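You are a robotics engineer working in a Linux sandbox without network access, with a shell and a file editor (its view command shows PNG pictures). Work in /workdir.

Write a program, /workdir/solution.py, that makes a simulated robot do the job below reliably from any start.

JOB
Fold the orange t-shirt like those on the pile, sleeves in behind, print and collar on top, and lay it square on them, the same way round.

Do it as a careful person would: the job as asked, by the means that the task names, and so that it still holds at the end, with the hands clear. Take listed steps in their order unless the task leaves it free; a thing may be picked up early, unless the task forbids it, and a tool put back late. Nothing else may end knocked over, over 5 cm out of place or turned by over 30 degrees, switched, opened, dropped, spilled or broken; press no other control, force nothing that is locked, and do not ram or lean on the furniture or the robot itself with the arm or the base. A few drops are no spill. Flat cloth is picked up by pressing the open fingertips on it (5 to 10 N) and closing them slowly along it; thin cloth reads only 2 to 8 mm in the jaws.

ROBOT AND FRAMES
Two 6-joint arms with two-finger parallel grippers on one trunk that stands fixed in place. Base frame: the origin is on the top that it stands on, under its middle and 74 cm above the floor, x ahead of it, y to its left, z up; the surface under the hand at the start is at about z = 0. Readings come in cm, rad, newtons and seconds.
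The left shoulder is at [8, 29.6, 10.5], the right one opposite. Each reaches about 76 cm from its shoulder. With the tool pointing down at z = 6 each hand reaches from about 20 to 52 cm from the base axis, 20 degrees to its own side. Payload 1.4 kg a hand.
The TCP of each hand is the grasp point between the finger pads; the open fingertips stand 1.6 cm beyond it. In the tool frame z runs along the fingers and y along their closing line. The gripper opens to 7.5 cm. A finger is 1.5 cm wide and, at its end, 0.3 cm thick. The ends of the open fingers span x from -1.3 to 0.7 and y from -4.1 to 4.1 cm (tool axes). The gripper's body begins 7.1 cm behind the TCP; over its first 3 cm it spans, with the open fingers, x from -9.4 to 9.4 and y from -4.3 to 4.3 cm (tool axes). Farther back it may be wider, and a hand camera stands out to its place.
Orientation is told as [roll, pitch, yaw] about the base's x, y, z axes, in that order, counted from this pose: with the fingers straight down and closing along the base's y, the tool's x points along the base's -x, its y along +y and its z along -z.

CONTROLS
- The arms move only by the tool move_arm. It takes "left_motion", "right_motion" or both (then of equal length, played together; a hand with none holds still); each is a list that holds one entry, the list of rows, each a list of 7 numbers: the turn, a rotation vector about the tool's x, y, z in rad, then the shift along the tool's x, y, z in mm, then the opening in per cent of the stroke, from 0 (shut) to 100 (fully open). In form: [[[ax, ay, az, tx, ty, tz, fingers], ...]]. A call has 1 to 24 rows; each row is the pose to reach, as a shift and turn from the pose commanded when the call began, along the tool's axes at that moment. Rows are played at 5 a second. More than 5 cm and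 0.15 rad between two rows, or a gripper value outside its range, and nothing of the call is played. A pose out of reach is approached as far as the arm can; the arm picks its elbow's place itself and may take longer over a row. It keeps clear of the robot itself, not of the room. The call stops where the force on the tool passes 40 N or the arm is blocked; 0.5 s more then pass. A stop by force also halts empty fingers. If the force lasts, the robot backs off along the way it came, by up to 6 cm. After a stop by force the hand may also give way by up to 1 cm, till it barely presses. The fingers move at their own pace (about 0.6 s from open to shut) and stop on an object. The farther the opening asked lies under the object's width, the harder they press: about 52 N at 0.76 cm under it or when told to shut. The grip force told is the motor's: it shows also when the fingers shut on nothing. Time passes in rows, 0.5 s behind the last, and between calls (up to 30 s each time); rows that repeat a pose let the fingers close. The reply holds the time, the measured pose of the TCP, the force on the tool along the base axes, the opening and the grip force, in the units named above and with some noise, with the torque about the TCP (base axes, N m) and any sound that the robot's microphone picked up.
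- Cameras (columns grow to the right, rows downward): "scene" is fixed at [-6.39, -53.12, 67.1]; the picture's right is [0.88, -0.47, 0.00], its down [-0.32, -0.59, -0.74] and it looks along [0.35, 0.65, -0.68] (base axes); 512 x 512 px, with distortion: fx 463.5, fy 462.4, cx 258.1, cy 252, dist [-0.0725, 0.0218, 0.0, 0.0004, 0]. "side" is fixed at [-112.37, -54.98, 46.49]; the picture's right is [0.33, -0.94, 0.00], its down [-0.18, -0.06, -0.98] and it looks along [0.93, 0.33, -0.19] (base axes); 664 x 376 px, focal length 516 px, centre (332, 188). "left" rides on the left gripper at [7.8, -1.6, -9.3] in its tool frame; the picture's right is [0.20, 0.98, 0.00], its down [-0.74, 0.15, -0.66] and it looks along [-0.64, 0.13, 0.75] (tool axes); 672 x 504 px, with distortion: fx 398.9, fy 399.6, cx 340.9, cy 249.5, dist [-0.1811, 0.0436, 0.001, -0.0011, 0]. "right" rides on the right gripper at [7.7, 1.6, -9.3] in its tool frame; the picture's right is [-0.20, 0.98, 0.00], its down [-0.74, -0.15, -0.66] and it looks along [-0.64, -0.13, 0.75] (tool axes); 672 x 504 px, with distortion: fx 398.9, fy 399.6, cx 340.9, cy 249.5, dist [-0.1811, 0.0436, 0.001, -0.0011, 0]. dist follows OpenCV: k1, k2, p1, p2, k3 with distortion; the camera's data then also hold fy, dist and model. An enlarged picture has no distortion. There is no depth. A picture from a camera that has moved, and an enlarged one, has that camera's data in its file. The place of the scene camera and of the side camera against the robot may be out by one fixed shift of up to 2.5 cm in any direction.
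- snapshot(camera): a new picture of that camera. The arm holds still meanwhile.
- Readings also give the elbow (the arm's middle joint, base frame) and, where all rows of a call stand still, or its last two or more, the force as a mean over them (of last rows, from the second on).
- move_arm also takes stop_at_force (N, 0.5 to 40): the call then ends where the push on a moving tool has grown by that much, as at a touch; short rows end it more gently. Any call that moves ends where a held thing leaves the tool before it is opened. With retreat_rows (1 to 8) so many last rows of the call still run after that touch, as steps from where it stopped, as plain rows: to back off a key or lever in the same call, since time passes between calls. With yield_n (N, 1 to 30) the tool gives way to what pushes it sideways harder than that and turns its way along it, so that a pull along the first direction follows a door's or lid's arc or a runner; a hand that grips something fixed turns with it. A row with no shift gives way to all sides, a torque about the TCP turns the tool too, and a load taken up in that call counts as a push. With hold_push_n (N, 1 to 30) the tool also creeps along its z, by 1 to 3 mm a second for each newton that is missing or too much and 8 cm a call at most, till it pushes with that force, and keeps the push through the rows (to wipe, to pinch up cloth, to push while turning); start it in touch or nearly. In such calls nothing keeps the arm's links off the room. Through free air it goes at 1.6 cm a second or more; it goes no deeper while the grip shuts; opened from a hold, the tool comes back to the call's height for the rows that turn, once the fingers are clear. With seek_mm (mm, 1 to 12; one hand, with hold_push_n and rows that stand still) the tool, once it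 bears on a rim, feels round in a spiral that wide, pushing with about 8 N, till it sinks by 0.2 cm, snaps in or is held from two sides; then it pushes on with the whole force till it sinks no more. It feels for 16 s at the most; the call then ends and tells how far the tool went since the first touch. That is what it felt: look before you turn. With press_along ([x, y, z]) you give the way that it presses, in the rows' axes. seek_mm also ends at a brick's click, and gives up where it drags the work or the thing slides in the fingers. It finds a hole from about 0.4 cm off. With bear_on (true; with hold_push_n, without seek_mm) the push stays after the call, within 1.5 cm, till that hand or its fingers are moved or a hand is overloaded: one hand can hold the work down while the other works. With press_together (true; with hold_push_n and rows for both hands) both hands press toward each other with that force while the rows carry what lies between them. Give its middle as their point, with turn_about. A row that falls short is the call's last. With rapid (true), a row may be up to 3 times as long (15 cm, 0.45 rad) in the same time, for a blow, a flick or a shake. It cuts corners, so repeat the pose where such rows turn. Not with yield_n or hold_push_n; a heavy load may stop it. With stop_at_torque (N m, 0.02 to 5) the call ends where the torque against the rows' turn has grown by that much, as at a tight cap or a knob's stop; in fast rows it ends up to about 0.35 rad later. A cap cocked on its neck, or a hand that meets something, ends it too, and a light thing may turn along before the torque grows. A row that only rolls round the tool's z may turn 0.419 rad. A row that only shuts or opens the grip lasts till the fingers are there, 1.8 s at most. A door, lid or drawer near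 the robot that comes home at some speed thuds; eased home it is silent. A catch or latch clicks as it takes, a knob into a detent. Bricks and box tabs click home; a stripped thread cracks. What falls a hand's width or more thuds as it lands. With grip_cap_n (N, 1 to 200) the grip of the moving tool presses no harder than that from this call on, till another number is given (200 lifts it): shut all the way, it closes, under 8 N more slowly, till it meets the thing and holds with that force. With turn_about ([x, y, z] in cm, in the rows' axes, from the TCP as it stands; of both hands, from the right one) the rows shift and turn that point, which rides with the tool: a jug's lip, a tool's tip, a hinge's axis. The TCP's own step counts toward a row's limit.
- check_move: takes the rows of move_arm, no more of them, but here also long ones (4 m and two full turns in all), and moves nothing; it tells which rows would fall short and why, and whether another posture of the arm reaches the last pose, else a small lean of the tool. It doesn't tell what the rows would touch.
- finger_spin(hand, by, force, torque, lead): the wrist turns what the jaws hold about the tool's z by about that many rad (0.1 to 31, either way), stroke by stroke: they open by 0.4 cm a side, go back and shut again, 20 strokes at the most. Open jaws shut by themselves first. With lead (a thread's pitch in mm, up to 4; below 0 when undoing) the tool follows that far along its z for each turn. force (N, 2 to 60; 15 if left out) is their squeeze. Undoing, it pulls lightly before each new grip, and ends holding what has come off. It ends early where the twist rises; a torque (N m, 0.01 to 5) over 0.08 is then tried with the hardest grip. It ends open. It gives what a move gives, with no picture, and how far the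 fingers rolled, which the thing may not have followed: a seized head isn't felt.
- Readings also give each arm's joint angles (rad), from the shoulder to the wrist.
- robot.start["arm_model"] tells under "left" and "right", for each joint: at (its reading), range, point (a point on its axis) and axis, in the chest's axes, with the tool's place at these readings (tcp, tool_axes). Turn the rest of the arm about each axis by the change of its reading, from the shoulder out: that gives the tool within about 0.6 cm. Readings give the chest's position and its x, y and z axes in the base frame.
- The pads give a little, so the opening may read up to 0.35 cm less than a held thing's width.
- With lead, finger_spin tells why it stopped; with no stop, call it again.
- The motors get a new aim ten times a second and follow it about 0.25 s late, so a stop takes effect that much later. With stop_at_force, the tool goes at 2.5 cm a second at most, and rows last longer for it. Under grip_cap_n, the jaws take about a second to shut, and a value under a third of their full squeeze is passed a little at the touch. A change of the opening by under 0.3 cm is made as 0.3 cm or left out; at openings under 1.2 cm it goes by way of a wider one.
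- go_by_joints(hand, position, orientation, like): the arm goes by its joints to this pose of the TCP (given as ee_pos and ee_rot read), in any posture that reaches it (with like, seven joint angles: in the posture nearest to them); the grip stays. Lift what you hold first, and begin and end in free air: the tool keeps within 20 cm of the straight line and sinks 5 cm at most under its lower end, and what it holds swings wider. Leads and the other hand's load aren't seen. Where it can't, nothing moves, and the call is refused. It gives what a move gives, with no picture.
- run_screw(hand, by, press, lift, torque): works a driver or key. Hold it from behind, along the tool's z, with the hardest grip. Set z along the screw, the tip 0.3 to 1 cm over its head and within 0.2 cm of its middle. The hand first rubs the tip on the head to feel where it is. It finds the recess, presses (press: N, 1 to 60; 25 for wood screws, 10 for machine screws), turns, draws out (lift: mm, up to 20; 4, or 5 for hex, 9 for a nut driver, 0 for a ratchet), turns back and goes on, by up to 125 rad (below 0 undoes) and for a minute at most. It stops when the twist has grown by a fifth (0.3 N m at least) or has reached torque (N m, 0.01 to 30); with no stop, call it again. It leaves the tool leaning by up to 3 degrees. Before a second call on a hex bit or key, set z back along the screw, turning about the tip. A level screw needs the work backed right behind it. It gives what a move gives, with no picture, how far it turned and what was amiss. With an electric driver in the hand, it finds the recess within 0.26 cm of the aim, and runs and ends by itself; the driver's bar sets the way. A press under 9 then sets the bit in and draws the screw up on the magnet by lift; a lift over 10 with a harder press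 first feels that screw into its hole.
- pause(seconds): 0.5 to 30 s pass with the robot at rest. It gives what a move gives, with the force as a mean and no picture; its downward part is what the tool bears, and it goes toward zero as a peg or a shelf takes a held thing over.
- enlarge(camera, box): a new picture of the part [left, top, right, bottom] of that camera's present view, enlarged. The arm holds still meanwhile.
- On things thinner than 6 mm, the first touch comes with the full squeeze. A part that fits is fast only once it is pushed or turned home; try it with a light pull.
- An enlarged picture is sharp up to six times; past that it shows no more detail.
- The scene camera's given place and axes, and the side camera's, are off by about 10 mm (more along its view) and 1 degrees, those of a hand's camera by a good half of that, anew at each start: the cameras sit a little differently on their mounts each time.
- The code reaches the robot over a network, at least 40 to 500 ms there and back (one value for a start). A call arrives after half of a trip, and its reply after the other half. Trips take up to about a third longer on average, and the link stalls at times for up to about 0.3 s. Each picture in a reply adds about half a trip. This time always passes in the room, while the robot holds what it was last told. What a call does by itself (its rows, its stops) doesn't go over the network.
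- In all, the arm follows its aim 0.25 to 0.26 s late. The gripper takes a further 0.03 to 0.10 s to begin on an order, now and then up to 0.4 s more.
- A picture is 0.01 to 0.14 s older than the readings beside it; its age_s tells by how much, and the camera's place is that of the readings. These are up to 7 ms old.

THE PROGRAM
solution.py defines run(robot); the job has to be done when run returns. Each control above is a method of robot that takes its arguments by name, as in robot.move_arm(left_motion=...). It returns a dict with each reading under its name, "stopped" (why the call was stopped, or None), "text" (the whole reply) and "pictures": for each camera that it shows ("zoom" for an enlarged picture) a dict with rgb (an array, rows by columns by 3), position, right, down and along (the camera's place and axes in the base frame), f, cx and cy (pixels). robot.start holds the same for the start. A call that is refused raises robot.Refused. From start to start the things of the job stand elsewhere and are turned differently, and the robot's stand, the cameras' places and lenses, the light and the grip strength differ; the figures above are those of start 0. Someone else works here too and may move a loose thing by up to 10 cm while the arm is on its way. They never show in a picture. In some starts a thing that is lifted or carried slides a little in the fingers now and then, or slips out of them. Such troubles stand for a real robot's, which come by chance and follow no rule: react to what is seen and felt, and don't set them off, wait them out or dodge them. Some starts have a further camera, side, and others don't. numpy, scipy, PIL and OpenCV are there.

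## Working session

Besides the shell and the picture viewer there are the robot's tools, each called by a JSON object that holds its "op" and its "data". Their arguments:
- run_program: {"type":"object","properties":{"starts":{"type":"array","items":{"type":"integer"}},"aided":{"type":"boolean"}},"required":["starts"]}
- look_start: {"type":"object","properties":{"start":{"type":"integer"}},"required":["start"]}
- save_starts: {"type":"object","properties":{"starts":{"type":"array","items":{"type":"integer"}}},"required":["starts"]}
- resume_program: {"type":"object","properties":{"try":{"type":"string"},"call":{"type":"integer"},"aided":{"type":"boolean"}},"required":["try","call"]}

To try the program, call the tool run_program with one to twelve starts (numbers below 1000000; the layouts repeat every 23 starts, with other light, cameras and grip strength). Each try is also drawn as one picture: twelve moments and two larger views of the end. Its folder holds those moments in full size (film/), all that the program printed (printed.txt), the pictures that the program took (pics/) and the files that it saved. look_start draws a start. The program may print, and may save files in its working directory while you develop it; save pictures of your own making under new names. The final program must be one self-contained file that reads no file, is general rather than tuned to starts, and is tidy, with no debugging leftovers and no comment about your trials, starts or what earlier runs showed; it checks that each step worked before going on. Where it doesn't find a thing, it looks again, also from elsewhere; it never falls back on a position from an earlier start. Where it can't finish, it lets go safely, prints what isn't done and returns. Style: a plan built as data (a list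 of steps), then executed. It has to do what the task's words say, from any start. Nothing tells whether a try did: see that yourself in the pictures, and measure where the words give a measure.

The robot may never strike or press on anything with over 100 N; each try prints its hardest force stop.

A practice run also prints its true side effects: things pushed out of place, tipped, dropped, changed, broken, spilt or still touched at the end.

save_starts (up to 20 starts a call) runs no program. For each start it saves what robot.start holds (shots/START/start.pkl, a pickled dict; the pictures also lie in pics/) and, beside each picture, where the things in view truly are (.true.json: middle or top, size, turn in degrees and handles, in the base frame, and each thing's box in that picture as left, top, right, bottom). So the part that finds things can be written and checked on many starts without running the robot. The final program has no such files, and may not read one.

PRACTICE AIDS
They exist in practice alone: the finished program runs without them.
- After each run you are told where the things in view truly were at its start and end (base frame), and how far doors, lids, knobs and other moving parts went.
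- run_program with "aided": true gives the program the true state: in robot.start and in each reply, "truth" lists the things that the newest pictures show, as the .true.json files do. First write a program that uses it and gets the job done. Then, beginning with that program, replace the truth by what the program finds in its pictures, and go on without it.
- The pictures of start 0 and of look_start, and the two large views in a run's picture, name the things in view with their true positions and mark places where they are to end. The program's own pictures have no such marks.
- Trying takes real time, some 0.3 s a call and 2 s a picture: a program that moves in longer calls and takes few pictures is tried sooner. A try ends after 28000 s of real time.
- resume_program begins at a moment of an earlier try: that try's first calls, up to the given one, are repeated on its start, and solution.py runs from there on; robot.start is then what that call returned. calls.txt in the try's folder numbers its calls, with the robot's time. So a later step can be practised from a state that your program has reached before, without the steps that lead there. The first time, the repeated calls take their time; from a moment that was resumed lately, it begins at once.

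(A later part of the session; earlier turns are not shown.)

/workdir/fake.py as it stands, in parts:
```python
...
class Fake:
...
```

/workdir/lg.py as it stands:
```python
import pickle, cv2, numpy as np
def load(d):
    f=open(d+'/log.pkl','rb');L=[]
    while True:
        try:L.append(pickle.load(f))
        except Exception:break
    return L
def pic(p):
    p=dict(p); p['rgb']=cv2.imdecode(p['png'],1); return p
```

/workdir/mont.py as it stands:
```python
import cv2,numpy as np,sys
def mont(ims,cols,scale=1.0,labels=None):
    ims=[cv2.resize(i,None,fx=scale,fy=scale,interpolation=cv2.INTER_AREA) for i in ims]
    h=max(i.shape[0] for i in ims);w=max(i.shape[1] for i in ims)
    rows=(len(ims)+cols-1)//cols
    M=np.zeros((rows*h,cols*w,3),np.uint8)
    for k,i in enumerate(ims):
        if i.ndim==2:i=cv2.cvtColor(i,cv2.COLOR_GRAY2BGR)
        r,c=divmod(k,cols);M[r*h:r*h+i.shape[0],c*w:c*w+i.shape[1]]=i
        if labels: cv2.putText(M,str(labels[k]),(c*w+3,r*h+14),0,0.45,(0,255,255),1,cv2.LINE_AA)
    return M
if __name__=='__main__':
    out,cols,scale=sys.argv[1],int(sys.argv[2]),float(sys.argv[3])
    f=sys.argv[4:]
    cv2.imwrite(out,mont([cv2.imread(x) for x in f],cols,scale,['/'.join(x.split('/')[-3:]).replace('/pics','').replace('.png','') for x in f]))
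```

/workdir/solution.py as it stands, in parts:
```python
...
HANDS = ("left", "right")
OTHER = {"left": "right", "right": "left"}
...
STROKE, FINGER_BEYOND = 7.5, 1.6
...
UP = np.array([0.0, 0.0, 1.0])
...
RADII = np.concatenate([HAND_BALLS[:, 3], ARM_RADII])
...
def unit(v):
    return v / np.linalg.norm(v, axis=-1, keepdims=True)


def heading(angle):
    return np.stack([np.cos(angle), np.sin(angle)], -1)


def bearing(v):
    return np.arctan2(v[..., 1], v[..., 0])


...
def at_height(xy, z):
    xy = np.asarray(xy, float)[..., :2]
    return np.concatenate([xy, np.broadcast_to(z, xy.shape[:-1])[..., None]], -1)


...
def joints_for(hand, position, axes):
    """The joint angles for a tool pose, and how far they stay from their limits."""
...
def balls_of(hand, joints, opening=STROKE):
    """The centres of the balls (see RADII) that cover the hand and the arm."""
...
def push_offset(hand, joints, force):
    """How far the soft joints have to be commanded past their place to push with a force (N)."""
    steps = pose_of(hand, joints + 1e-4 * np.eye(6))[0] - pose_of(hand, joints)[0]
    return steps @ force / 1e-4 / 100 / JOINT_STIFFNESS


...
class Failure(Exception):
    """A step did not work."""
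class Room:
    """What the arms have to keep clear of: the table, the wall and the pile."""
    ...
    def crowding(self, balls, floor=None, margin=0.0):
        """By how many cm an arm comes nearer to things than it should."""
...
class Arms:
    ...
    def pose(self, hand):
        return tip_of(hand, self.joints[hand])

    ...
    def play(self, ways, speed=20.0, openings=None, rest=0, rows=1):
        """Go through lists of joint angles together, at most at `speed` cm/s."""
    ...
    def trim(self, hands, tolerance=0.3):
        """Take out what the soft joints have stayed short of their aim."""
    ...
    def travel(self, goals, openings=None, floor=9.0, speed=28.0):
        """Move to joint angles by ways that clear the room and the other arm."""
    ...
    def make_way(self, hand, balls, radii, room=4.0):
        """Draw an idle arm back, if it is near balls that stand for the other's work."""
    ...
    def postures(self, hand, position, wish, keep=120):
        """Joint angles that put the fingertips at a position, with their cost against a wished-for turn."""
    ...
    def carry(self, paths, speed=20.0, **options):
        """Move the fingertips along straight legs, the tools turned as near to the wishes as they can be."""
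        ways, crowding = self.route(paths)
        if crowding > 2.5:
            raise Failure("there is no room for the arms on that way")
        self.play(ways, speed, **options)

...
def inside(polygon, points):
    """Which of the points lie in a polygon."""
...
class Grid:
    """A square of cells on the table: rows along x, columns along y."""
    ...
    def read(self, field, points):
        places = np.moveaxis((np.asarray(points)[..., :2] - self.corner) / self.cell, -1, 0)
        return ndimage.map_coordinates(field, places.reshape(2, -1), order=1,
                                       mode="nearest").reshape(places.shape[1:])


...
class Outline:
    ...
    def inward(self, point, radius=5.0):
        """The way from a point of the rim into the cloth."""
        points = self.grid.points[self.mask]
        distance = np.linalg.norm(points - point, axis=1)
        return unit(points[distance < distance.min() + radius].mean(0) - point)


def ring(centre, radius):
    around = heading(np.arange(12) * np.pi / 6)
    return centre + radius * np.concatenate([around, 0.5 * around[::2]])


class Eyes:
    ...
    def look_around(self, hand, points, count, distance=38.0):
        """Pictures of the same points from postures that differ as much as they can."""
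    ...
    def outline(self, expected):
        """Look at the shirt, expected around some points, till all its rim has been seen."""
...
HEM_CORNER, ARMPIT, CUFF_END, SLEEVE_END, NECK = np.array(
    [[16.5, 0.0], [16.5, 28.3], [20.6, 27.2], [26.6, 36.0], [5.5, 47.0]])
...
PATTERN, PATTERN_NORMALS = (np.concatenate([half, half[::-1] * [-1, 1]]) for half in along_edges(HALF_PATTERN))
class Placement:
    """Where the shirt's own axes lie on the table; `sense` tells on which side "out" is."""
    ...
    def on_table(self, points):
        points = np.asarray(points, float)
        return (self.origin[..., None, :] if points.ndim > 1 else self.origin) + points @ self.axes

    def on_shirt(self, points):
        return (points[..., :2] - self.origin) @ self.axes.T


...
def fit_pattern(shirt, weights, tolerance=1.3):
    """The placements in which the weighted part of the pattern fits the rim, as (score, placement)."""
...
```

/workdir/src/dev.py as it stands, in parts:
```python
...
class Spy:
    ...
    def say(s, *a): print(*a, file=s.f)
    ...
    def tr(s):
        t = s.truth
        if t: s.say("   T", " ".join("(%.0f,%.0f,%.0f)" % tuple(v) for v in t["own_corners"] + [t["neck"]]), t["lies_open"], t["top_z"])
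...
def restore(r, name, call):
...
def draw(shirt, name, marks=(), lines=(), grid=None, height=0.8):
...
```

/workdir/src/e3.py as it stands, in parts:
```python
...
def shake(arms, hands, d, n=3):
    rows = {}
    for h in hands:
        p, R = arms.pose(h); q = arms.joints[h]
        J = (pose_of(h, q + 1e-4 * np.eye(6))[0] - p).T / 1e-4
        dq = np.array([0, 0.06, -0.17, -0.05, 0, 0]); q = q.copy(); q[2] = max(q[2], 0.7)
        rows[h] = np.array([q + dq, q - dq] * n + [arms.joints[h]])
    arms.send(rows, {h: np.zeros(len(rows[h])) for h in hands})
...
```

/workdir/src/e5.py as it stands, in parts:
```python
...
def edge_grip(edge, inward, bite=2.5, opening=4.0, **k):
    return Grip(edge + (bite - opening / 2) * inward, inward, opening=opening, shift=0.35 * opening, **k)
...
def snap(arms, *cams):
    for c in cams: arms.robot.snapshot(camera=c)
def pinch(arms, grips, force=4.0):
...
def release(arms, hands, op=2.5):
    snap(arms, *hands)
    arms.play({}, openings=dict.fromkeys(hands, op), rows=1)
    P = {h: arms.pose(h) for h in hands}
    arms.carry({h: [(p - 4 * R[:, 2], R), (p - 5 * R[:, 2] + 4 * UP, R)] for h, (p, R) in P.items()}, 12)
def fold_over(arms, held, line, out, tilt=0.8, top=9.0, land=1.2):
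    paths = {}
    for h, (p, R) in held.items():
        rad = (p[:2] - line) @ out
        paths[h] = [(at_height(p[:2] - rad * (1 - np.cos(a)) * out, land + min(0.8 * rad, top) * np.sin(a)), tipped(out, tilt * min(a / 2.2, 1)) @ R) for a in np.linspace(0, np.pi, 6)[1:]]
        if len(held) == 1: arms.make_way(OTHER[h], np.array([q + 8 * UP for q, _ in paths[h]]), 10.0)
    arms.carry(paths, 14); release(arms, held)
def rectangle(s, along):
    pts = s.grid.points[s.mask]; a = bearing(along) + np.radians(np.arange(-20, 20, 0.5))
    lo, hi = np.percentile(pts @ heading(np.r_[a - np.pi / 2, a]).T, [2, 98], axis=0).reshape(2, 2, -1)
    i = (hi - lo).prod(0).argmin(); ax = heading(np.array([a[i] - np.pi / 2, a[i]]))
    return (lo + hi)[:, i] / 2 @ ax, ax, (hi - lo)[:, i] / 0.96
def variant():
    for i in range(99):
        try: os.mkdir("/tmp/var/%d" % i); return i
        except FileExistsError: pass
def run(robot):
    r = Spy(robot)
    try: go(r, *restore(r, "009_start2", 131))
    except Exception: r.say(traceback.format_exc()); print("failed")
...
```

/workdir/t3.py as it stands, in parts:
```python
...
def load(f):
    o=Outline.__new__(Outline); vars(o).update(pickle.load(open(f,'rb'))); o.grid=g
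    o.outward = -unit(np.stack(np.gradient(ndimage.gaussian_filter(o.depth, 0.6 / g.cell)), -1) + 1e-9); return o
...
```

View /workdir/v/a.png

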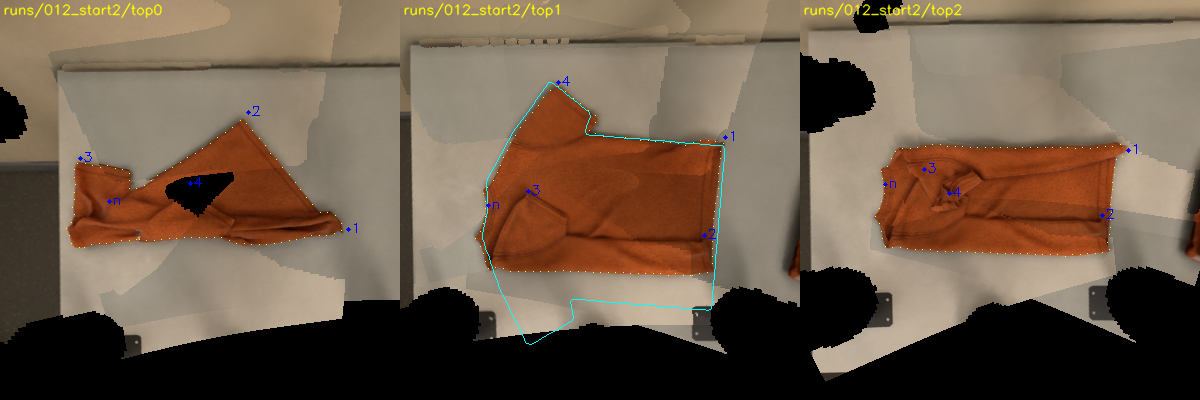

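```bash
cd /workdir; cat t4.py | head -40; python3 - <<'E'
s=open('src/e5.py').read()
open('src/e_common.py','w').write(s[:s.index('def run(robot)')])
E
cat > src/e6.py <<'E'
def run(robot):
    r = Spy(robot)
    try: go(r, *restore(r, BASE, 0))
    except Exception: r.say(traceback.format_exc()); print("failed")
def scoop_axes(d, tilt, sign):
    z = at_height(d * np.sin(tilt), -np.cos(tilt)); y = sign * at_height(d * np.cos(tilt), np.sin(tilt))
    return np.stack([np.cross(y, z), y, z], 1)
def J(h, tip, R):
    j, slack = joints_for(h, tip - FINGER_BEYOND * R[:, 2], R)
    if slack < 0.02: raise Failure(f"no reach {tip} {j} {slack}")
    return j
def scoop(arms, h, edge, d, depth=6.0, tilt=1.15, op=7.0, sign=1):
    R = scoop_axes(d, tilt, sign); n = sign * R[:, 1] * (op / 2 + 0.3)
    at = lambda a, z: J(h, at_height(edge + a * d, z) + n, R)
    push = lambda j: j + push_offset(h, j, -3.0 * UP)
    arms.make_way(OTHER[h], balls_of(h, np.array([at(-3, 6), at(depth, 0), at(22, 20)])), RADII, 10)
    arms.travel({h: at(-3, 7)}, {h: op}); arms.play({h: [at(-3, 3)]}); arms.trim([h])
    arms.play({h: [at(-3, 0), push(at(-3, 0))]}, 8); snap(arms, h)
    arms.play({h: [push(at(a, 0)) for a in np.linspace(-2, depth, 5)]}, 6); snap(arms, h, "scene")
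    arms.play({h: [at(depth + 0.3, 0)]}, openings={h: 0.0}, rows=6); snap(arms, h)
    return (at_height(edge + depth * d, 0) + n)[:2]
BASE = "012_start2"
def go(r, arms, eyes):
    n = [0]; V = variant(); r.say("variant", V, time.ctime())
    def look(pts):
        r.tag = "look%d" % n[0]; s = eyes.outline(pts); r.tr(); r.tag = "work"
        t = r.truth; K = np.array(t["own_corners"] + [t["neck"]])[:, :2]; r.say("   area", s.area)
        draw(s, "top%d.png" % n[0], zip("1234n", K), grid=Grid(s.centre, 30, 0.15)); n[0] += 1
        return s
    def rim(p): return s.rim[np.linalg.norm(s.rim - p, axis=1).argmin()]
    pl = Placement((24.6, -24.7), 1.488, 1)
    s = look(pl.on_table(np.maximum(PATTERN[::9], [-12, -9])))
    sc, pl = fit_pattern(s, 1.0 * (PATTERN[:, 0] > -9))[0]; out, along = pl.axes
    a, b = (s.rim[((s.rim - p) @ d - 0.3 * np.linalg.norm(s.rim - p, axis=1)).argmax()] for p, d in ((pl.on_table(HEM_CORNER), unit(out - along)), (pl.on_table(SLEEVE_END), unit(out + 0.3 * along))))
    line = unit(b - a)
    G = [edge_grip(p, unit(s.inward(p) + l), 3.0) for p, l in ((a, line), (b, -line))]
    fold_over(arms, pinch(arms, G), pl.on_table([10.3, 0]), out)
    box = lambda w, t0, t1: np.array([[x, t] for x in (-w, 0, w) for t in np.linspace(t0, t1, 5)])
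    s = look(pl.on_table(box(12, -2, 49)))
    c, ax, size = rectangle(s, along); r.say("rect", c, np.degrees(bearing(ax[1])), size)
    G = [edge_grip(rim(c + [size[0] / 2, t] @ ax), -ax[0], 3.0) for t in (-13, 13)]
    held = pinch(arms, G)
    arms.carry({h: [(p + [k * 10, k * 3, z], R) for k, z in ((0.2, 2.5), (1, 2), (1, 0.8))] for h, (p, R) in held.items()}, 10); release(arms, HANDS)
    s = look(c + [10, 3] + box(12, -25, 25) @ ax)
    c, ax, size = rectangle(s, along); r.say("rect", c, np.degrees(bearing(ax[1])), size)
    G = [edge_grip(rim(c + [k * size[0] / 2, 2.0 - size[1] / 2] @ ax), -k * ax[0], 3.0) for k in (-1, 1)]
    held = pinch(arms, G)
    fold_over(arms, held, c - 0.7 * ax[1], -ax[1], tilt=0.5, top=15, land=2.2)
    s = look(c + box(12, -3, 25) @ ax)
    c, ax, size = rectangle(s, along); r.say("rect", c, np.degrees(bearing(ax[1])), size)
    carry_packet(r, arms, eyes, s, c, ax, size)
def carry_packet(r, arms, eyes, s, c, ax, size, depth=6.0, sign=1):
    h = "right"; d = ax[1]; L = size[1] - depth
    p = scoop(arms, h, c - size[1] / 2 * d, d, depth, sign=sign)
    arms.carry({h: [(at_height(p + a * L * d, z), scoop_axes(d, t, sign)) for a, z, t in ((0.15, 0.55 * L, 0.8), (0.5, 0.9 * L, 0.35), (0.8, L + 3, 0.1), (0.6, L + 8, 0.1))]}, 12)
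    r.tr(); snap(arms, "scene", h)
    pile = arms.room.pile; cd = heading(pile.collar); fold = pile.centre - 12.0 * cd
    lay = [(at_height(fold + a * cd, z), scoop_axes(cd, t, -sign)) for a, z, t in ((28, L + 8, 0.42), (28, L + 2.5, 0.3), (22, L + 2.5, 0.35), (depth + 0.4 * L, 5 + 0.68 * L, 0.7), (depth + 0.12 * L, 5 + 0.35 * L, 1.05), (depth, 5.8, 1.25))]
    arms.play({h: [J(h, *lay[0])]}, 16); r.tr(); snap(arms, "scene", h)
    arms.play({h: [J(h, *q) for q in lay[1:4]]}, 10); snap(arms, "scene", h)
    arms.play({h: [J(h, *q) for q in lay[4:]]}, 10); snap(arms, "scene", h)
    p, R = lay[-1]
    arms.play({h: [J(h, p + 1.0 * UP, R)]}, openings={h: 3.5}, rows=3)
    arms.play({h: [J(h, p + at_height(-k * cd, z), scoop_axes(cd, t, -sign)) for k, z, t in ((depth / 2, 1.0, 1.1), (depth + 1.5, 1.0, 0.9), (depth + 2, 6, 0.7))]}, 10)
    s.views = eyes.look_around("right", ring(pile.centre, 15.0), 2, 40.0); r.tr(); snap(arms, "scene")
    draw(s, "top9.png", grid=Grid(pile.centre, 20, 0.1), height=5.5)
E
cat src/p[1-9]*.py src/dev.py src/e_common.py src/e6.py > solution.py
python3 - <<'E'
import solution as S,numpy as np
np.set_printoptions(precision=2,suppress=True)
piles={0:(40,-43,-52),3:(42,-31.5,-37),5:(44,-28.5,-63),6:(51,-37,-17),9:(50,-45,-28),11:(47,-26,-59),22:(39,-35,-43),2:(23,-52,-107),4:(27,-49,-86),10:(29,-28,-109),13:(29,-25,-63),15:(29,-42,-102),19:(26,-37,-84)}
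room=S.Room()
for k,(x,y,a) in piles.items():
    cd=S.heading(np.radians(a+90)); c=np.array([x,y])
    for name,d,half in (('fold',cd,12),('sideL',S.heading(np.radians(a)),10.5),('sideR',-S.heading(np.radians(a)),10.5),('collar',-cd,12)):
      out=[]
      for dep in (6,-1.5):
        best=None
        for t in range(0,81,5):
            for sg in (1,-1):
                R=S.scoop_axes(d,np.radians(t),sg); j,sl=S.joints_for('right',S.at_height(c+(dep-half)*d,6.5)-1.6*R[:,2],R)
                if sl>0.05 and room.crowding(S.balls_of('right',j,2.))<1: best=t
        out.append(best)
      print(k,name,out,end=' | ')
    print()
E
```

```text
from solution import *
import fake
rb=fake.Fake(2); room=Room(); arms=Arms(rb,room); arms.opening=dict.fromkeys(HANDS,0.0)
t0=time.time()
for c in ((27,0),(33,0),(38,0),(30,-8),(30,8)):
    row=[]
    for deg in (0,30,45,60,90,120,135,150,180):
        d=heading(np.radians(deg)); n=np.array([d[1],-d[0]]); c=np.array(c,float)
        G=[edge_grip(c-22*d+sg*10.5*n,-sg*n,3.0,slack=0.45) for sg in (-1,1)]
        cost,g=arms.share_out(G)
        if not np.isfinite(cost): row.append('   --    '); continue
        _,w=arms.pinch_plan(g); P={}
        for h in HANDS:
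            p,R=tip_of(h,w[h][2]); R=upright(R)
            P[h]=[(at_height(p[:2]+22*(1-np.cos(a))*d,2+12*np.sin(a)),tipped(-d,0.6*min(a/2.2,1))@R) for a in np.linspace(0,np.pi,5)[1:]]
        try: ways,cr=arms.route(P,{h:w[h][2] for h in HANDS})
        except Failure: cr=99
        row.append('%4.1f/%4.1f'%(cost,cr))
    print(c,*row)
print(time.time()-t0)
0 fold [80, 65] | 0 sideL [80, 80] | 0 sideR [5, 0] | 0 collar [5, None] | 
3 fold [80, 70] | 3 sideL [80, 80] | 3 sideR [10, 0] | 3 collar [5, None] | 
5 fold [80, 80] | 5 sideL [75, 55] | 5 sideR [5, None] | 5 collar [5, None] | 
6 fold [None, None] | 6 sideL [80, 75] | 6 sideR [None, None] | 6 collar [None, None] | 
9 fold [None, None] | 9 sideL [80, 80] | 9 sideR [None, None] | 9 collar [None, None] | 
11 fold [80, 80] | 11 sideL [80, 60] | 11 sideR [None, None] | 11 collar [0, None] | 
22 fold [80, 65] | 22 sideL [80, 65] | 22 sideR [10, 5] | 22 collar [10, 0] | 
2 fold [50, 25] | 2 sideL [80, 65] | 2 sideR [20, 10] | 2 collar [15, 10] | 
4 fold [80, 70] | 4 sideL [80, 75] | 4 sideR [20, 10] | 4 collar [15, 10] | 
10 fold [35, 0] | 10 sideL [30, 20] | 10 sideR [65, 50] | 10 collar [15, 10] | 
13 fold [45, 10] | 13 sideL [60, 40] | 13 sideR [35, 20] | 13 collar [15, 10] | 
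15 fold [55, 20] | 15 sideL [60, 45] | 15 sideR [30, 20] | 15 collar [15, 5] | 
19 fold [30, None] | 19 sideL [65, 50] | 19 sideR [30, 20] | 19 collar [20, 10] | 
```

```bash
cd /workdir; python3 - <<'E'
import solution as S,numpy as np
np.set_printoptions(precision=2,suppress=True)
room=S.Room()
x,y,a=(51,-37,-17); d=S.heading(np.radians(a+90)); c=np.array([x,y])
for t in range(0,81,20):
    for sg in (1,-1):
        R=S.scoop_axes(d,np.radians(t),sg); j,sl=S.joints_for('right',S.at_height(c-6*d,6.5)-1.6*R[:,2],R); print(t,sg,j,sl,room.crowding(S.balls_of('right',j,2.)))
E
```

```text
0 1 [-0.29  1.14  0.24  1.76  0.    0.01] -0.2222703994223736 0.20408509595957725
0 -1 [-0.29  0.54  1.32  1.29  0.   -3.13] -1.071221712330447 0.0
20 1 [-0.41  1.17  0.24  1.78  0.35 -0.12] -0.24007154576202416 0.3377075655774231
20 -1 [-0.44  0.57  1.3   1.32  0.35  2.99] -0.932720816313624 0.0
40 1 [-0.52  1.24  0.24  1.85  0.68 -0.29] -0.3102752931874113 0.8543573940832019
40 -1 [-0.57  0.69  1.25  1.42  0.67  2.79] -0.7359929151111677 0.0
60 1 [-0.6   1.35  0.24  2.02  0.97 -0.55] -0.4849947398866301 2.0861497349784788
60 -1 [-0.66  0.9   1.12  1.68  0.94  2.5 ] -0.4368947986687033 0.0
80 1 [-0.64  1.52  0.24  2.46  1.19 -1.11] -0.9251067705094669 4.870421846465906
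80 -1 [-0.7   1.22  0.87  2.2   1.13  1.95] -0.6676156665561486 0.8566850270108954
```

```bash
cd /workdir; python3 - <<'E'
s=open('src/e6.py').read()
s=s.replace("5 + 0.68 * L, 0.7), (depth + 0.12 * L, 5 + 0.35 * L, 1.05), (depth, 5.8, 1.25))","5 + 0.68 * L, 0.6), (depth + 0.12 * L, 5 + 0.35 * L, 0.8), (depth, 5.8, 0.8))")
s=s.replace("((depth / 2, 1.0, 1.1), (depth + 1.5, 1.0, 0.9), (depth + 2, 6, 0.7))","((depth / 2, 1.5, 0.6), (depth + 1.0, 2.0, 0.4), (depth + 1, 7, 0.35))")
open('src/e6.py','w').write(s)
E
cat src/p[1-9]*.py src/dev.py src/e_common.py src/e6.py > solution.py
cat > dry.py <<'E'
import fake,solution as S,numpy as np,os,time,lg,sys,copy,pickle
rb=fake.Fake(2)
L=lg.load('/workdir/runs/'+sys.argv[1]); pics=rb.start['pictures']; rb.start=dict(L[int(sys.argv[2])][2]); rb.start['pictures']=pics
o=pickle.load(open('/workdir/cache/009_start2_look3.pkl','rb')); rb.start['truth']=[o['truth']]; rb.st=copy.copy(rb.start)
res=S.restore
def restore(*a):
    arms,eyes=res(*a); rb.c=dict(arms.command); return arms,eyes
S.restore=restore
n=[int(sys.argv[3])]
def cm(views,grid,h):
    q=S.Placement((24.6,-24.7),1.488,1).on_shirt(grid.points); m=S.inside(S.PATTERN,q)&(q[...,0]>-10.5); st=m&(q[...,0]<10.5)
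    q=S.Placement((34.6,-21.7),1.488,1).on_shirt(grid.points); s2=S.inside(S.PATTERN,q)&(abs(q[...,0])<10.5)
    M=[m,st,s2,s2&(q[...,1]>23)]; n[0]+=1
    return 1.0*M[min(n[0]-1,3)],np.ones(m.shape,bool)
S.cloth_map=cm
t=time.time();S.run(rb);print(time.time()-t)
E
mkdir -p /tmp/dry /tmp/var; cd /tmp/dry; rm -f log.pkl; START=2 python3 /workdir/dry.py 012_start2 34 0; grep -v snap dev.txt | cut -c1-150 | tail -50; rm -rf /tmp/var/*
```

```text
failed
0.45884037017822266
Traceback (most recent call last):
  File "/workdir/solution.py", line 1223, in run
    try: go(r, *restore(r, BASE, 0))
                ~~~~~~~^^^^^^^^^^^^
  File "/workdir/dry.py", line 7, in restore
    arms,eyes=res(*a); rb.c=dict(arms.command); return arms,eyes
              ~~~^^^^
  File "/workdir/solution.py", line 1146, in restore
    at = max(i for i, l in enumerate(log) if abs(l[2].get("t", -9) - now["t"]) < 0.05)
  File "/workdir/solution.py", line 1146, in <genexpr>
    at = max(i for i, l in enumerate(log) if abs(l[2].get("t", -9) - now["t"]) < 0.05)
                                                                     ~~~^^^^^
KeyError: 't'
```

```bash
cd /tmp/dry; rm -f log.pkl; START=2 python3 /workdir/dry.py 012_start2 32 0; grep -v snap dev.txt | cut -c1-110 | tail -30; rm -rf /tmp/var/*
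```

```text
failed
5.7044713497161865
#58 look3 paus real=5 t=281.0 
   T (29,-21,1) (53,-1,0) (44,32,1) (38,10,1) (35,26,0) 0.47 3.7
   area 487.75
rect [37.49989591 12.87642809] 82.85901837594685 [20.90119888 23.38512244]
#61 work move real=5 t=282.9 L7(20.1,39.9,22.2) e(-0.3,0.1,0.2) F(7.3,-0.7,4.9) w7.5 
#62 work move real=5 t=285.0 R8(35.7,-0.4,10.9) e(-0.2,-0.2,0.4) F(-5.4,-3.6,-6.1) w7.0 
#63 work move real=5 t=285.9 R2(35.7,-0.4,6.9) e(-0.2,-0.3,0.4) F(-5.4,-3.6,-6.1) w7.0 
#64 work move real=5 t=286.6 R1(36.0,0.0,6.2) e(0.1,0.2,-0.3) F(-5.4,-3.6,-6.1) w7.0 
#65 work move real=5 t=287.7 R3(35.5,-0.6,1.4) e(-0.1,-0.1,-0.7) F(-5.4,-3.6,-6.1) w7.0 
#67 work move real=5 t=289.8 R8(37.5,9.1,2.4) e(0.9,0.9,0.8) F(-5.4,-3.6,-6.1) w7.0 
#70 work move real=6 t=291.5 R6(37.5,10.0,5.3) e(0.5,1.0,1.8) F(-5.4,-3.6,-6.1) w0.3 
#72 work move real=6 t=294.4 R12(38.5,18.6,27.1) e(0.3,-0.5,1.7) F(-5.4,-3.6,-6.1) w0.3 
   T (29,-21,1) (53,-1,0) (44,32,1) (38,10,1) (35,26,0) 0.47 3.7
#75 work move real=6 t=299.7 R24(42.5,-52.1,26.1) e(-0.5,0.3,1.3) F(-5.4,-3.6,-6.1) w0.3 
#76 work move real=6 t=300.6 R2(38.0,-56.6,26.7) e(-0.5,0.4,1.3) F(-5.4,-3.6,-6.1) w0.3 
   T (29,-21,1) (53,-1,0) (44,32,1) (38,10,1) (35,26,0) 0.47 3.7
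Traceback (most recent call last):
  File "/workdir/solution.py", line 1223, in run
    try: go(r, *restore(r, BASE, 0))
         ~~^^^^^^^^^^^^^^^^^^^^^^^^^
  File "/workdir/solution.py", line 1271, in go
    carry_packet(r, arms, eyes, s, c, ax, size)
    ~~~~~~~~~~~~^^^^^^^^^^^^^^^^^^^^^^^^^^^^^^^
  File "/workdir/solution.py", line 1280, in carry_packet
  File "/workdir/solution.py", line 1230, in J
    if slack < 0.02: raise Failure(f"no reach {tip} {j} {slack}")
                     ^^^^^^^^^^^^^^^^^^^^^^^^^^^^^^^^^^^^^^^^^^^^
solution.Failure: no reach [ 24.16388316 -52.45932156  16.82188326] [-1.00323166 -0.48266107  2.11270687  1.02
```

```bash
cd /workdir; sed -i 's/depth=6.0, sign=1):/depth=6.0, sign=-1):/' src/e6.py; cat src/p[1-9]*.py src/dev.py src/e_common.py src/e6.py > solution.py; cd /tmp/dry; rm -f log.pkl; START=2 python3 /workdir/dry.py 012_start2 32 0; grep -v snap dev.txt | cut -c1-110 | tail -24; rm -rf /tmp/var/*
```

```text
failed
5.213171005249023
#58 look3 paus real=5 t=281.0 
   T (29,-21,1) (53,-1,0) (44,32,1) (38,10,1) (35,26,0) 0.47 3.7
   area 487.75
rect [37.49989591 12.87642809] 82.85901837594685 [20.90119888 23.38512244]
Traceback (most recent call last):
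  File "/workdir/solution.py", line 1223, in run
    try: go(r, *restore(r, BASE, 0))
         ~~^^^^^^^^^^^^^^^^^^^^^^^^^
  File "/workdir/solution.py", line 1271, in go
    carry_packet(r, arms, eyes, s, c, ax, size)
    ~~~~~~~~~~~~^^^^^^^^^^^^^^^^^^^^^^^^^^^^^^^
  File "/workdir/solution.py", line 1274, in carry_packet
    p = scoop(arms, h, c - size[1] / 2 * d, d, depth, sign=sign)
  File "/workdir/solution.py", line 1236, in scoop
    arms.make_way(OTHER[h], balls_of(h, np.array([at(-3, 6), at(depth, 0), at(22, 20)])), RADII, 10)
                                                  ~~^^^^^^^
  File "/workdir/solution.py", line 1234, in <lambda>
    at = lambda a, z: J(h, at_height(edge + a * d, z) + n, R)
                      ~^^^^^^^^^^^^^^^^^^^^^^^^^^^^^^^^^^^^^^
  File "/workdir/solution.py", line 1230, in J
    if slack < 0.02: raise Failure(f"no reach {tip} {j} {slack}")
                     ^^^^^^^^^^^^^^^^^^^^^^^^^^^^^^^^^^^^^^^^^^^^
solution.Failure: no reach [35.86640801 -0.16195511  9.46850297] [ 0.53459951 -0.02031663  2.49880608 -0.27669
```

```bash
cd /workdir; python3 - <<'E'
import solution as S,numpy as np
np.set_printoptions(precision=2,suppress=True)
for r in (25,35,45,55):
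  print('r',r)
  for off in (0,15,30,45,60,75,90):
    d=S.heading(np.radians(off)); o=[]
    for t in (0,30,50,65,75):
        js=[S.joints_for('right',np.array([6+r,-30,4.5])-1.6*R[:,2],R) for R in (S.scoop_axes(d,np.radians(t),sg) for sg in (1,-1))]
        o.append('/'.join('%5.2f%s'%(j[5],' ' if sl>0.05 else 'x') for j,sl in js))
    print(' ',off,*o,sep='  ')
E
```

```text
r 25
   0   1.40 /-1.40    1.34 /-1.34    1.32 /-1.32    1.35x/-1.35x   1.42x/-1.42x
   15   1.15 /-1.66    1.01 /-1.69    0.97 /-1.70    1.03x/-1.69x   1.16x/-1.65x
   30   0.91 /-1.93    0.71 /-2.08x   0.62 /-2.17x   0.62 /-2.16x   0.75 /-2.05x
   45   0.68 /-2.22x   0.42 /-2.50x   0.26 /-2.73x   0.12 /-2.94x   0.01 /-3.12x
   60   0.45 /-2.51x   0.15 /-2.92x  -0.09 / 3.01x  -0.35 / 2.64x  -0.65 / 2.29x
   75   0.22 /-2.82x  -0.11 / 2.99x  -0.39 / 2.61x  -0.69 / 2.26x  -0.99x/ 2.00 
   90   0.00 /-3.14x  -0.34 / 2.67x  -0.64 / 2.33x  -0.93x/ 2.06x  -1.16x/ 1.86x
r 35
   0   1.45 /-1.45    1.42 /-1.42    1.44 /-1.44    1.47 /-1.47    1.51x/-1.51x
   15   1.19 /-1.71    1.13 /-1.73    1.16 /-1.72    1.25 /-1.68    1.36 /-1.65x
   30   0.95 /-1.98    0.84 /-2.06x   0.86 /-2.05x   0.98 /-1.95    1.15 /-1.83x
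   45   0.70 /-2.26x   0.55 /-2.42x   0.52 /-2.45x   0.59 /-2.38x   0.76 /-2.21x
   60   0.47 /-2.55x   0.27 /-2.78x   0.16 /-2.93x   0.07 /-3.05x  -0.01 / 3.13x
   75   0.23 /-2.84x  -0.00 / 3.14x  -0.20 / 2.89x  -0.43 / 2.60x  -0.71 / 2.30x
   90   0.00 /-3.14x  -0.26 / 2.81x  -0.50 / 2.52x  -0.78x/ 2.23x  -1.05x/ 1.99x
r 45
   0   1.47 /-1.47    1.47 /-1.47    1.48 /-1.48    1.51 /-1.51    1.53 /-1.53 
   15   1.22 /-1.74    1.19 /-1.75    1.23 /-1.73    1.32 /-1.68    1.41 /-1.64 
   30   0.97 /-2.01    0.91 /-2.05x   0.97 /-2.01    1.10 /-1.90    1.26 /-1.79 
   45   0.72x/-2.28x   0.63 /-2.38x   0.65 /-2.35x   0.79 /-2.22x   0.99 /-2.03x
   60   0.48x/-2.56x   0.34 /-2.72x   0.30 /-2.77x   0.32 /-2.75x   0.41 /-2.64x
   75   0.24x/-2.85x   0.06 /-3.07x  -0.08 / 3.05x  -0.24 / 2.85x  -0.45x/ 2.61x
   90   0.00x/-3.14x  -0.21x/ 2.89x  -0.41x/ 2.65x  -0.67x/ 2.38x  -0.94x/ 2.11x
r 55
   0   1.49x/-1.49x   1.49 /-1.49    1.50 /-1.50    1.52 /-1.52    1.54 /-1.54 
   15   1.23x/-1.75x   1.22 /-1.76    1.27 /-1.73    1.36 /-1.68    1.44 /-1.64 
   30   0.98x/-2.02x   0.95 /-2.05x   1.02 /-1.99    1.16 /-1.87    1.30 /-1.77 
   45   0.73x/-2.30x   0.67x/-2.36x   0.73 /-2.30x   0.89 /-2.15x   1.09 /-1.97 
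   60   0.49x/-2.58x   0.39x/-2.69x   0.38x/-2.69x   0.46 /-2.60x   0.63 /-2.42x
   75   0.24x/-2.86x   0.10x/-3.02x   0.01x/-3.13x  -0.09x/ 3.03x  -0.22x/ 2.88x
   90   0.00x/-3.14x  -0.18x/ 2.94x  -0.35x/ 2.74x  -0.58x/ 2.48x  -0.85x/ 2.21x
```

```bash
cd /workdir; sed -i 's/depth=6.0, sign=-1):/depth=6.0, sign=1):/; s/, -sign)/, 1)/g' src/e6.py; cat src/p[1-9]*.py src/dev.py src/e_common.py src/e6.py > solution.py; cd /tmp/dry; rm -f log.pkl; START=2 python3 /workdir/dry.py 012_start2 32 0; grep -v snap dev.txt | cut -c1-110 | tail -18; rm -rf /tmp/var/*
```

```text
failed
5.570830583572388
#67 work move real=5 t=289.8 R8(37.5,9.1,2.4) e(0.9,0.9,0.8) F(-5.4,-3.6,-6.1) w7.0 
#70 work move real=5 t=291.5 R6(37.5,10.0,5.3) e(0.5,1.0,1.8) F(-5.4,-3.6,-6.1) w0.3 
#72 work move real=6 t=294.4 R12(38.5,18.6,27.1) e(0.3,-0.5,1.7) F(-5.4,-3.6,-6.1) w0.3 
   T (29,-21,1) (53,-1,0) (44,32,1) (38,10,1) (35,26,0) 0.47 3.7
Traceback (most recent call last):
  File "/workdir/solution.py", line 1223, in run
    try: go(r, *restore(r, BASE, 0))
         ~~^^^^^^^^^^^^^^^^^^^^^^^^^
  File "/workdir/solution.py", line 1271, in go
    carry_packet(r, arms, eyes, s, c, ax, size)
    ~~~~~~~~~~~~^^^^^^^^^^^^^^^^^^^^^^^^^^^^^^^
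  File "/workdir/solution.py", line 1279, in carry_packet
  File "/workdir/solution.py", line 1230, in J
    if slack < 0.02: raise Failure(f"no reach {tip} {j} {slack}")
                     ^^^^^^^^^^^^^^^^^^^^^^^^^^^^^^^^^^^^^^^^^^^^
solution.Failure: no reach [ 38.51346169 -56.98372629  25.38512244] [-0.87646054  0.52666593  0.6157088   1.63
```

```bash
cd /workdir; python3 - <<'E'
s=open('src/e6.py').read()
s=s.replace("arms.play({h: [J(h, *lay[0])]}, 16)","arms.play({h: [arms.postures(h, *lay[0])[0][0]]}, 16)")
s=s.replace("arms.play({h: [J(h, *q) for q in lay[1:4]]}, 10)","arms.carry({h: lay[1:4]}, 10)").replace("arms.play({h: [J(h, *q) for q in lay[4:]]}, 10)","arms.carry({h: lay[4:]}, 10)")
s=s.replace("""    p, R = lay[-1]
""","""    p, R = arms.pose(h)
""").replace("arms.play({h: [J(h, p + at_height(-k * cd, z), scoop_axes(cd, t, 1)) for","arms.carry({h: [(p + at_height(-k * cd, z), scoop_axes(cd, t, 1)) for")
open('src/e6.py','w').write(s)
E
cat src/p[1-9]*.py src/dev.py src/e_common.py src/e6.py > solution.py; cd /tmp/dry; rm -f log.pkl; START=2 python3 /workdir/dry.py 012_start2 32 0; grep -v snap dev.txt | cut -c1-110 | tail -14; rm -rf /tmp/var/*
```

```text
6.430253744125366
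#72 work move real=6 t=294.4 R12(38.5,18.6,27.1) e(0.3,-0.5,1.7) F(-5.4,-3.6,-6.1) w0.3 
   T (29,-21,1) (53,-1,0) (44,32,1) (38,10,1) (35,26,0) 0.47 3.7
#75 work move real=6 t=299.7 R24(45.2,-50.2,26.3) e(-0.5,0.4,1.3) F(-5.4,-3.6,-6.1) w0.3 
#76 work move real=6 t=300.8 R3(38.1,-56.5,26.7) e(-0.4,0.5,1.3) F(-5.4,-3.6,-6.1) w0.3 
   T (29,-21,1) (53,-1,0) (44,32,1) (38,10,1) (35,26,0) 0.47 3.7
#79 work move real=6 t=303.5 R11(23.6,-52.7,17.0) e(-0.6,-0.2,0.1) F(-5.4,-3.6,-6.1) w0.3 
#82 work move real=6 t=305.4 R7(17.0,-50.5,5.5) e(-0.5,-0.1,-0.3) F(-5.4,-3.6,-6.1) w0.3 
#85 work move real=6 t=306.5 R3(17.0,-50.8,7.5) e(-0.5,-0.4,0.7) F(-5.4,-3.6,-6.1) w3.5 
#86 work move real=6 t=308.2 R6(10.4,-48.1,13.6) e(-0.4,0.1,0.8) F(-5.4,-3.6,-6.1) w3.5 
#87 work move real=6 t=309.9 R6(14.6,-55.4,20.1) e(-0.0,-0.2,0.0) F(-5.4,-3.6,-6.1) w7.5 
#88 work paus real=6 t=309.9 
#90 work move real=6 t=314.6 R21(24.8,-43.7,29.0) e(-0.6,-0.3,1.4) F(-5.4,-3.6,-6.1) w7.5 
#91 work paus real=6 t=314.6 
   T (29,-21,1) (53,-1,0) (44,32,1) (38,10,1) (35,26,0) 0.47 3.7
```

{"op": "resume_program", "data": {"try": "012_start2", "call": 163, "aided": true}}

```text
start 2: the program ran to its end; ended at 335 s after 73 calls; force stops 1, the hardest at 40 N; side effects: none; picture: runs/013_start2/film.png
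truly, at the start (base frame, cm): orange t-shirt middle [19.9, -1.0, 2.6], its own corners (two of the hem, then the upper outer ends) [[15.3, 0.6, 0.2], [20.7, -2.3, 2.7], [10.2, 7.0, 0.2], [17.8, -9.5, 0.1]], the middle of its top edge [27.0, 9.5, 0.3], 20% lying open; folded orange t-shirt middle [23.3, -51.9, 3.1], turned -107.0 degrees; folded orange t-shirt middle [23.2, -51.6, 1.0], turned -109.0 degrees
truly, at the end (base frame, cm): orange t-shirt middle [36.7, 13.9, 1.4], its own corners (two of the hem, then the upper outer ends) [[38.8, 19.5, 4.3], [34.9, 21.9, 3.3], [41.7, 15.7, 0.7], [35.0, 14.9, 1.9]], the middle of its top edge [39.6, 23.6, 0.2], 23% lying open
failed
```

```bash
cd /workdir; grep -v snap runs/013_start2/dev.txt | cut -c1-190 | tail -42; python3 mont.py v/a.png 4 1 runs/013_start2/top[0-3].png; ls runs/013_start2/pics/*.png | xargs -n1 basename | tr '\n' ' '
```

```text
#48 work move real=182 t=295.9 L2(25.7,-19.6,4.3) e(-0.5,-0.1,0.3) F(-0.7,0.1,2.1) w4.0 R2(42.6,-19.3,3.9) e(0.1,0.2,-0.1) F(0.5,-0.4,2.8) w4.0 
#49 work move real=183 t=296.8 L1(26.4,-19.9,4.4) e(0.2,-0.4,0.4) F(-1.0,1.0,2.4) w4.0 
#50 work move real=186 t=298.6 L5(26.5,-19.7,0.4) e(0.8,-1.8,2.5) F(-1.1,0.0,7.8) w4.0 R5(42.8,-19.3,0.3) e(1.0,0.7,1.4) F(0.5,-0.2,8.9) w4.0 
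#53 work move real=204 t=301.5 L7(28.0,-20.0,0.4) e(1.2,-2.7,3.6) F(-6.6,8.5,5.5) w0.44 R7(42.2,-19.2,0.3) e(2.0,1.1,1.8) F(4.8,-0.5,9.6) w0.48 
#54 work move real=210 t=302.7 L2(28.3,-20.2,2.2) e(0.6,-0.7,0.2) F(-3.7,5.3,-2.5) w0.44 R2(41.8,-18.9,1.1) e(0.6,0.6,-0.8) F(0.5,-1.4,-4.1) w0.44 
#57 work move real=246 t=308.8 L22(28.3,21.0,2.0) e(0.6,-0.1,-0.2) F(-0.4,-1.2,2.9) w0.44 R22(41.2,21.8,3.1) e(0.0,0.7,0.9) F(-11.0,-7.5,0.9) w0.44 
#60 work move real=278 t=315.3 L1(28.5,20.9,2.0) e(0.8,-0.2,-0.2) F(-0.4,-1.8,3.6) w2.52 R1(41.5,22.0,3.7) e(0.3,0.9,1.5) F(-9.6,-6.3,0.5) w2.55 
#61 work move real=286 t=316.9 L4(29.1,23.0,10.4) e(1.0,0.0,-0.4) F(-0.9,-2.6,-2.7) w2.52 R4(42.6,18.0,8.8) e(0.5,0.8,-0.5) F(7.2,5.5,-0.6) w2.55 
#62 look3 move real=292 t=320.5 L13(42.8,23.2,26.3) e(0.5,0.1,-0.5) F(-5.2,-3.3,-6.0) w7.51 R13(25.9,16.6,31.0) e(-0.0,0.8,0.9) F(-2.5,-4.7,-5.2) w7.51 
#63 look3 paus real=292 t=321.8 
   T (39,20,4) (35,22,3) (42,16,1) (35,15,2) (40,24,0) 0.23 5.1
   area 401.9375
rect [35.16366435 14.7466139 ] 86.93300312727777 [19.87197135 20.41528943]
#66 work move real=296 t=325.1 L7(24.7,48.8,23.9) e(0.8,0.4,0.1) F(2.6,1.4,4.5) w7.51 
#67 work move real=299 t=328.2 R10(34.5,3.4,10.5) e(-0.1,0.3,-0.0) F(-1.4,-0.7,1.7) w7.22 
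#68 work move real=300 t=329.4 R2(34.3,3.3,6.4) e(-0.3,0.2,-0.0) F(0.6,0.7,3.3) w7.22 
#69 work move real=301 t=330.3 R1(34.6,3.3,6.5) e(0.1,0.2,0.1) F(3.6,2.2,0.1) w7.22 
#70 work move real=303 t=331.7 R3(34.6,3.0,3.5) e(0.3,0.3,1.5) F(0.0,-0.7,5.8) w7.18 
#72 work move real=306 t=333.5 R8(35.7,4.5,3.5) e(1.0,-7.0,1.9) F(4.8,2.7,0.2) w6.88 stopped in row 4 (right hand): the force on the tool passed its limit at 40 N (the readings are from afte
#73 work go_b real=307 t=334.5 
Traceback (most recent call last):
  File "solution.py", line 1223, in run
    try: go(r, *restore(r, BASE, 0))
         ~~^^^^^^^^^^^^^^^^^^^^^^^^^
  File "solution.py", line 1271, in go
    carry_packet(r, arms, eyes, s, c, ax, size)
    ~~~~~~~~~~~~^^^^^^^^^^^^^^^^^^^^^^^^^^^^^^^
  File "solution.py", line 1274, in carry_packet
    p = scoop(arms, h, c - size[1] / 2 * d, d, depth, sign=sign)
  File "solution.py", line 1239, in scoop
  File "solution.py", line 293, in play
    self.send({hand: between(way, places) for hand, way in ways.items()},
    ~~~~~~~~~^^^^^^^^^^^^^^^^^^^^^^^^^^^^^^^^^^^^^^^^^^^^^^^^^^^^^^^^^^^^
  File "solution.py", line 324, in send
    raise Failure(reason)
<run_path>.Failure: stopped in row 4 (right hand): the force on the tool passed its limit at 40 N (the readings are from after the stop); the commanded pose is now the measured one

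200_left.png 201_right.png 204_left.png 205_right.png 211_right.png 212_left.png 215_right.png 216_left.png 218_right.png 219_left.png 225_left.png 226_right.png 232_right.png 233_left.png 236_right.png 237_left.png 239_left.png 240_right.png 246_left.png 247_right.png 252_left.png 253_right.png 256_left.png 257_right.png 260_left.png 261_right.png 266_left.png 267_right.png 274_right.png 
```

View /workdir/v/a.png

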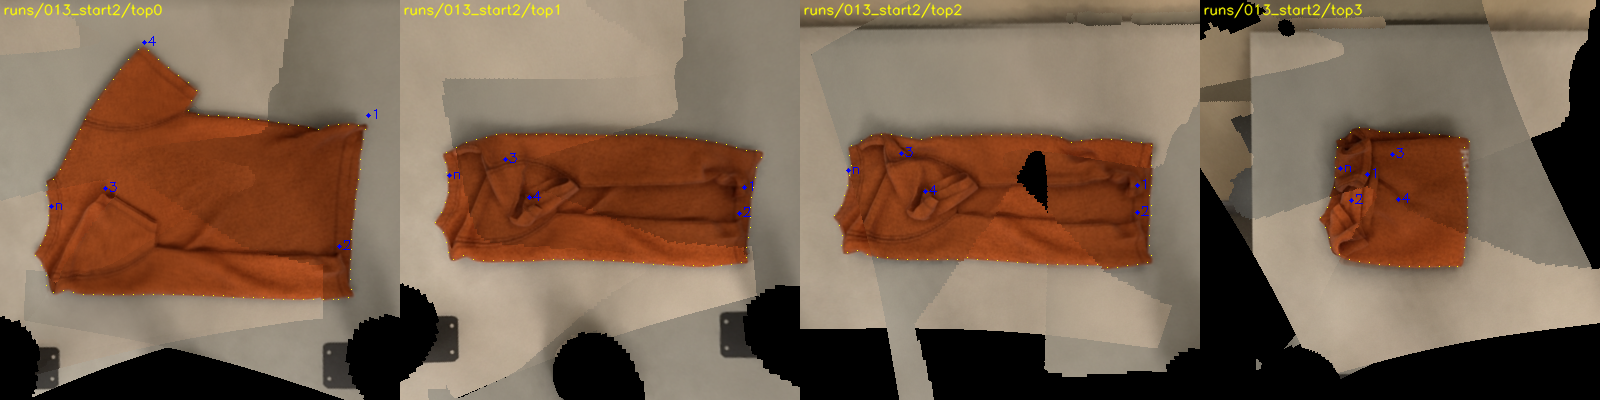

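```bash
cd /workdir; P=runs/013_start2/pics; python3 mont.py v/a.png 4 0.6 $P/246_left.png $P/247_right.png $P/252_left.png $P/253_right.png $P/256_left.png $P/257_right.png $P/260_left.png $P/261_right.png $P/266_left.png $P/267_right.png $P/274_right.png $(ls runs/013_start2/film/* | tail -1); ls runs/013_start2/film; python3 - <<'E'
import lg
L=lg.load('runs/013_start2')
for l in L[::-1]:
    if l[2].get('truth'): print(l[2]['truth']); break
E
cat shots/2/pics/000_scene.true.json | tr -d ' \n'
```

```text
00_185s.png
01_196s.png
02_208s.png
03_219s.png
04_231s.png
05_244s.png
06_261s.png
07_276s.png
08_291s.png
09_309s.png
10_325s.png
11_335s.png
[{'name': 'orange t-shirt', 'centre': [36.7, 13.9, 1.4], 'corners': [[44.9, 3.8, 2.3], [45.4, 23.3, 0.2], [28.5, 23.7, 1.1], [26.1, 5.1, 2.1]], 'top_z': 5.1, 'own_corners': [[38.8, 19.5, 4.3], [34.9, 21.9, 3.3], [41.7, 15.7, 0.7], [35.0, 14.9, 1.9]], 'lies_open': 0.23, 'neck': [39.6, 23.6, 0.2]}]
{"time_s":0.0,"things":[{"name":"oranget-shirt","centre":[19.9,-1.0,2.6],"corners":[[14.4,-15.5,1.6],[25.2,-7.9,4.3],[28.3,10.7,0.2],[9.4,6.4,0.8]],"top_z":8.0,"own_corners":[[15.3,0.6,0.2],[20.7,-2.3,2.7],[10.2,7.0,0.2],[17.8,-9.5,0.1]],"lies_open":0.2,"neck":[27.0,9.5,0.3],"box":[214,263,323,362]},{"name":"foldedoranget-shirt","centre":[23.3,-51.9,3.1],"size":[21.5,24.4,2.1],"yaw":-107.0,"tilt":0,"foot_top_z":[2.1,4.1],"box":[276,141,385,200]},{"name":"foldedoranget-shirt","centre":[23.2,-51.6,1.0],"size":[21.5,24.4,2.1],"yaw":-109.0,"tilt":0,"foot_top_z":[-0.2,2.2],"box":[277,172,385,209]}]}
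```

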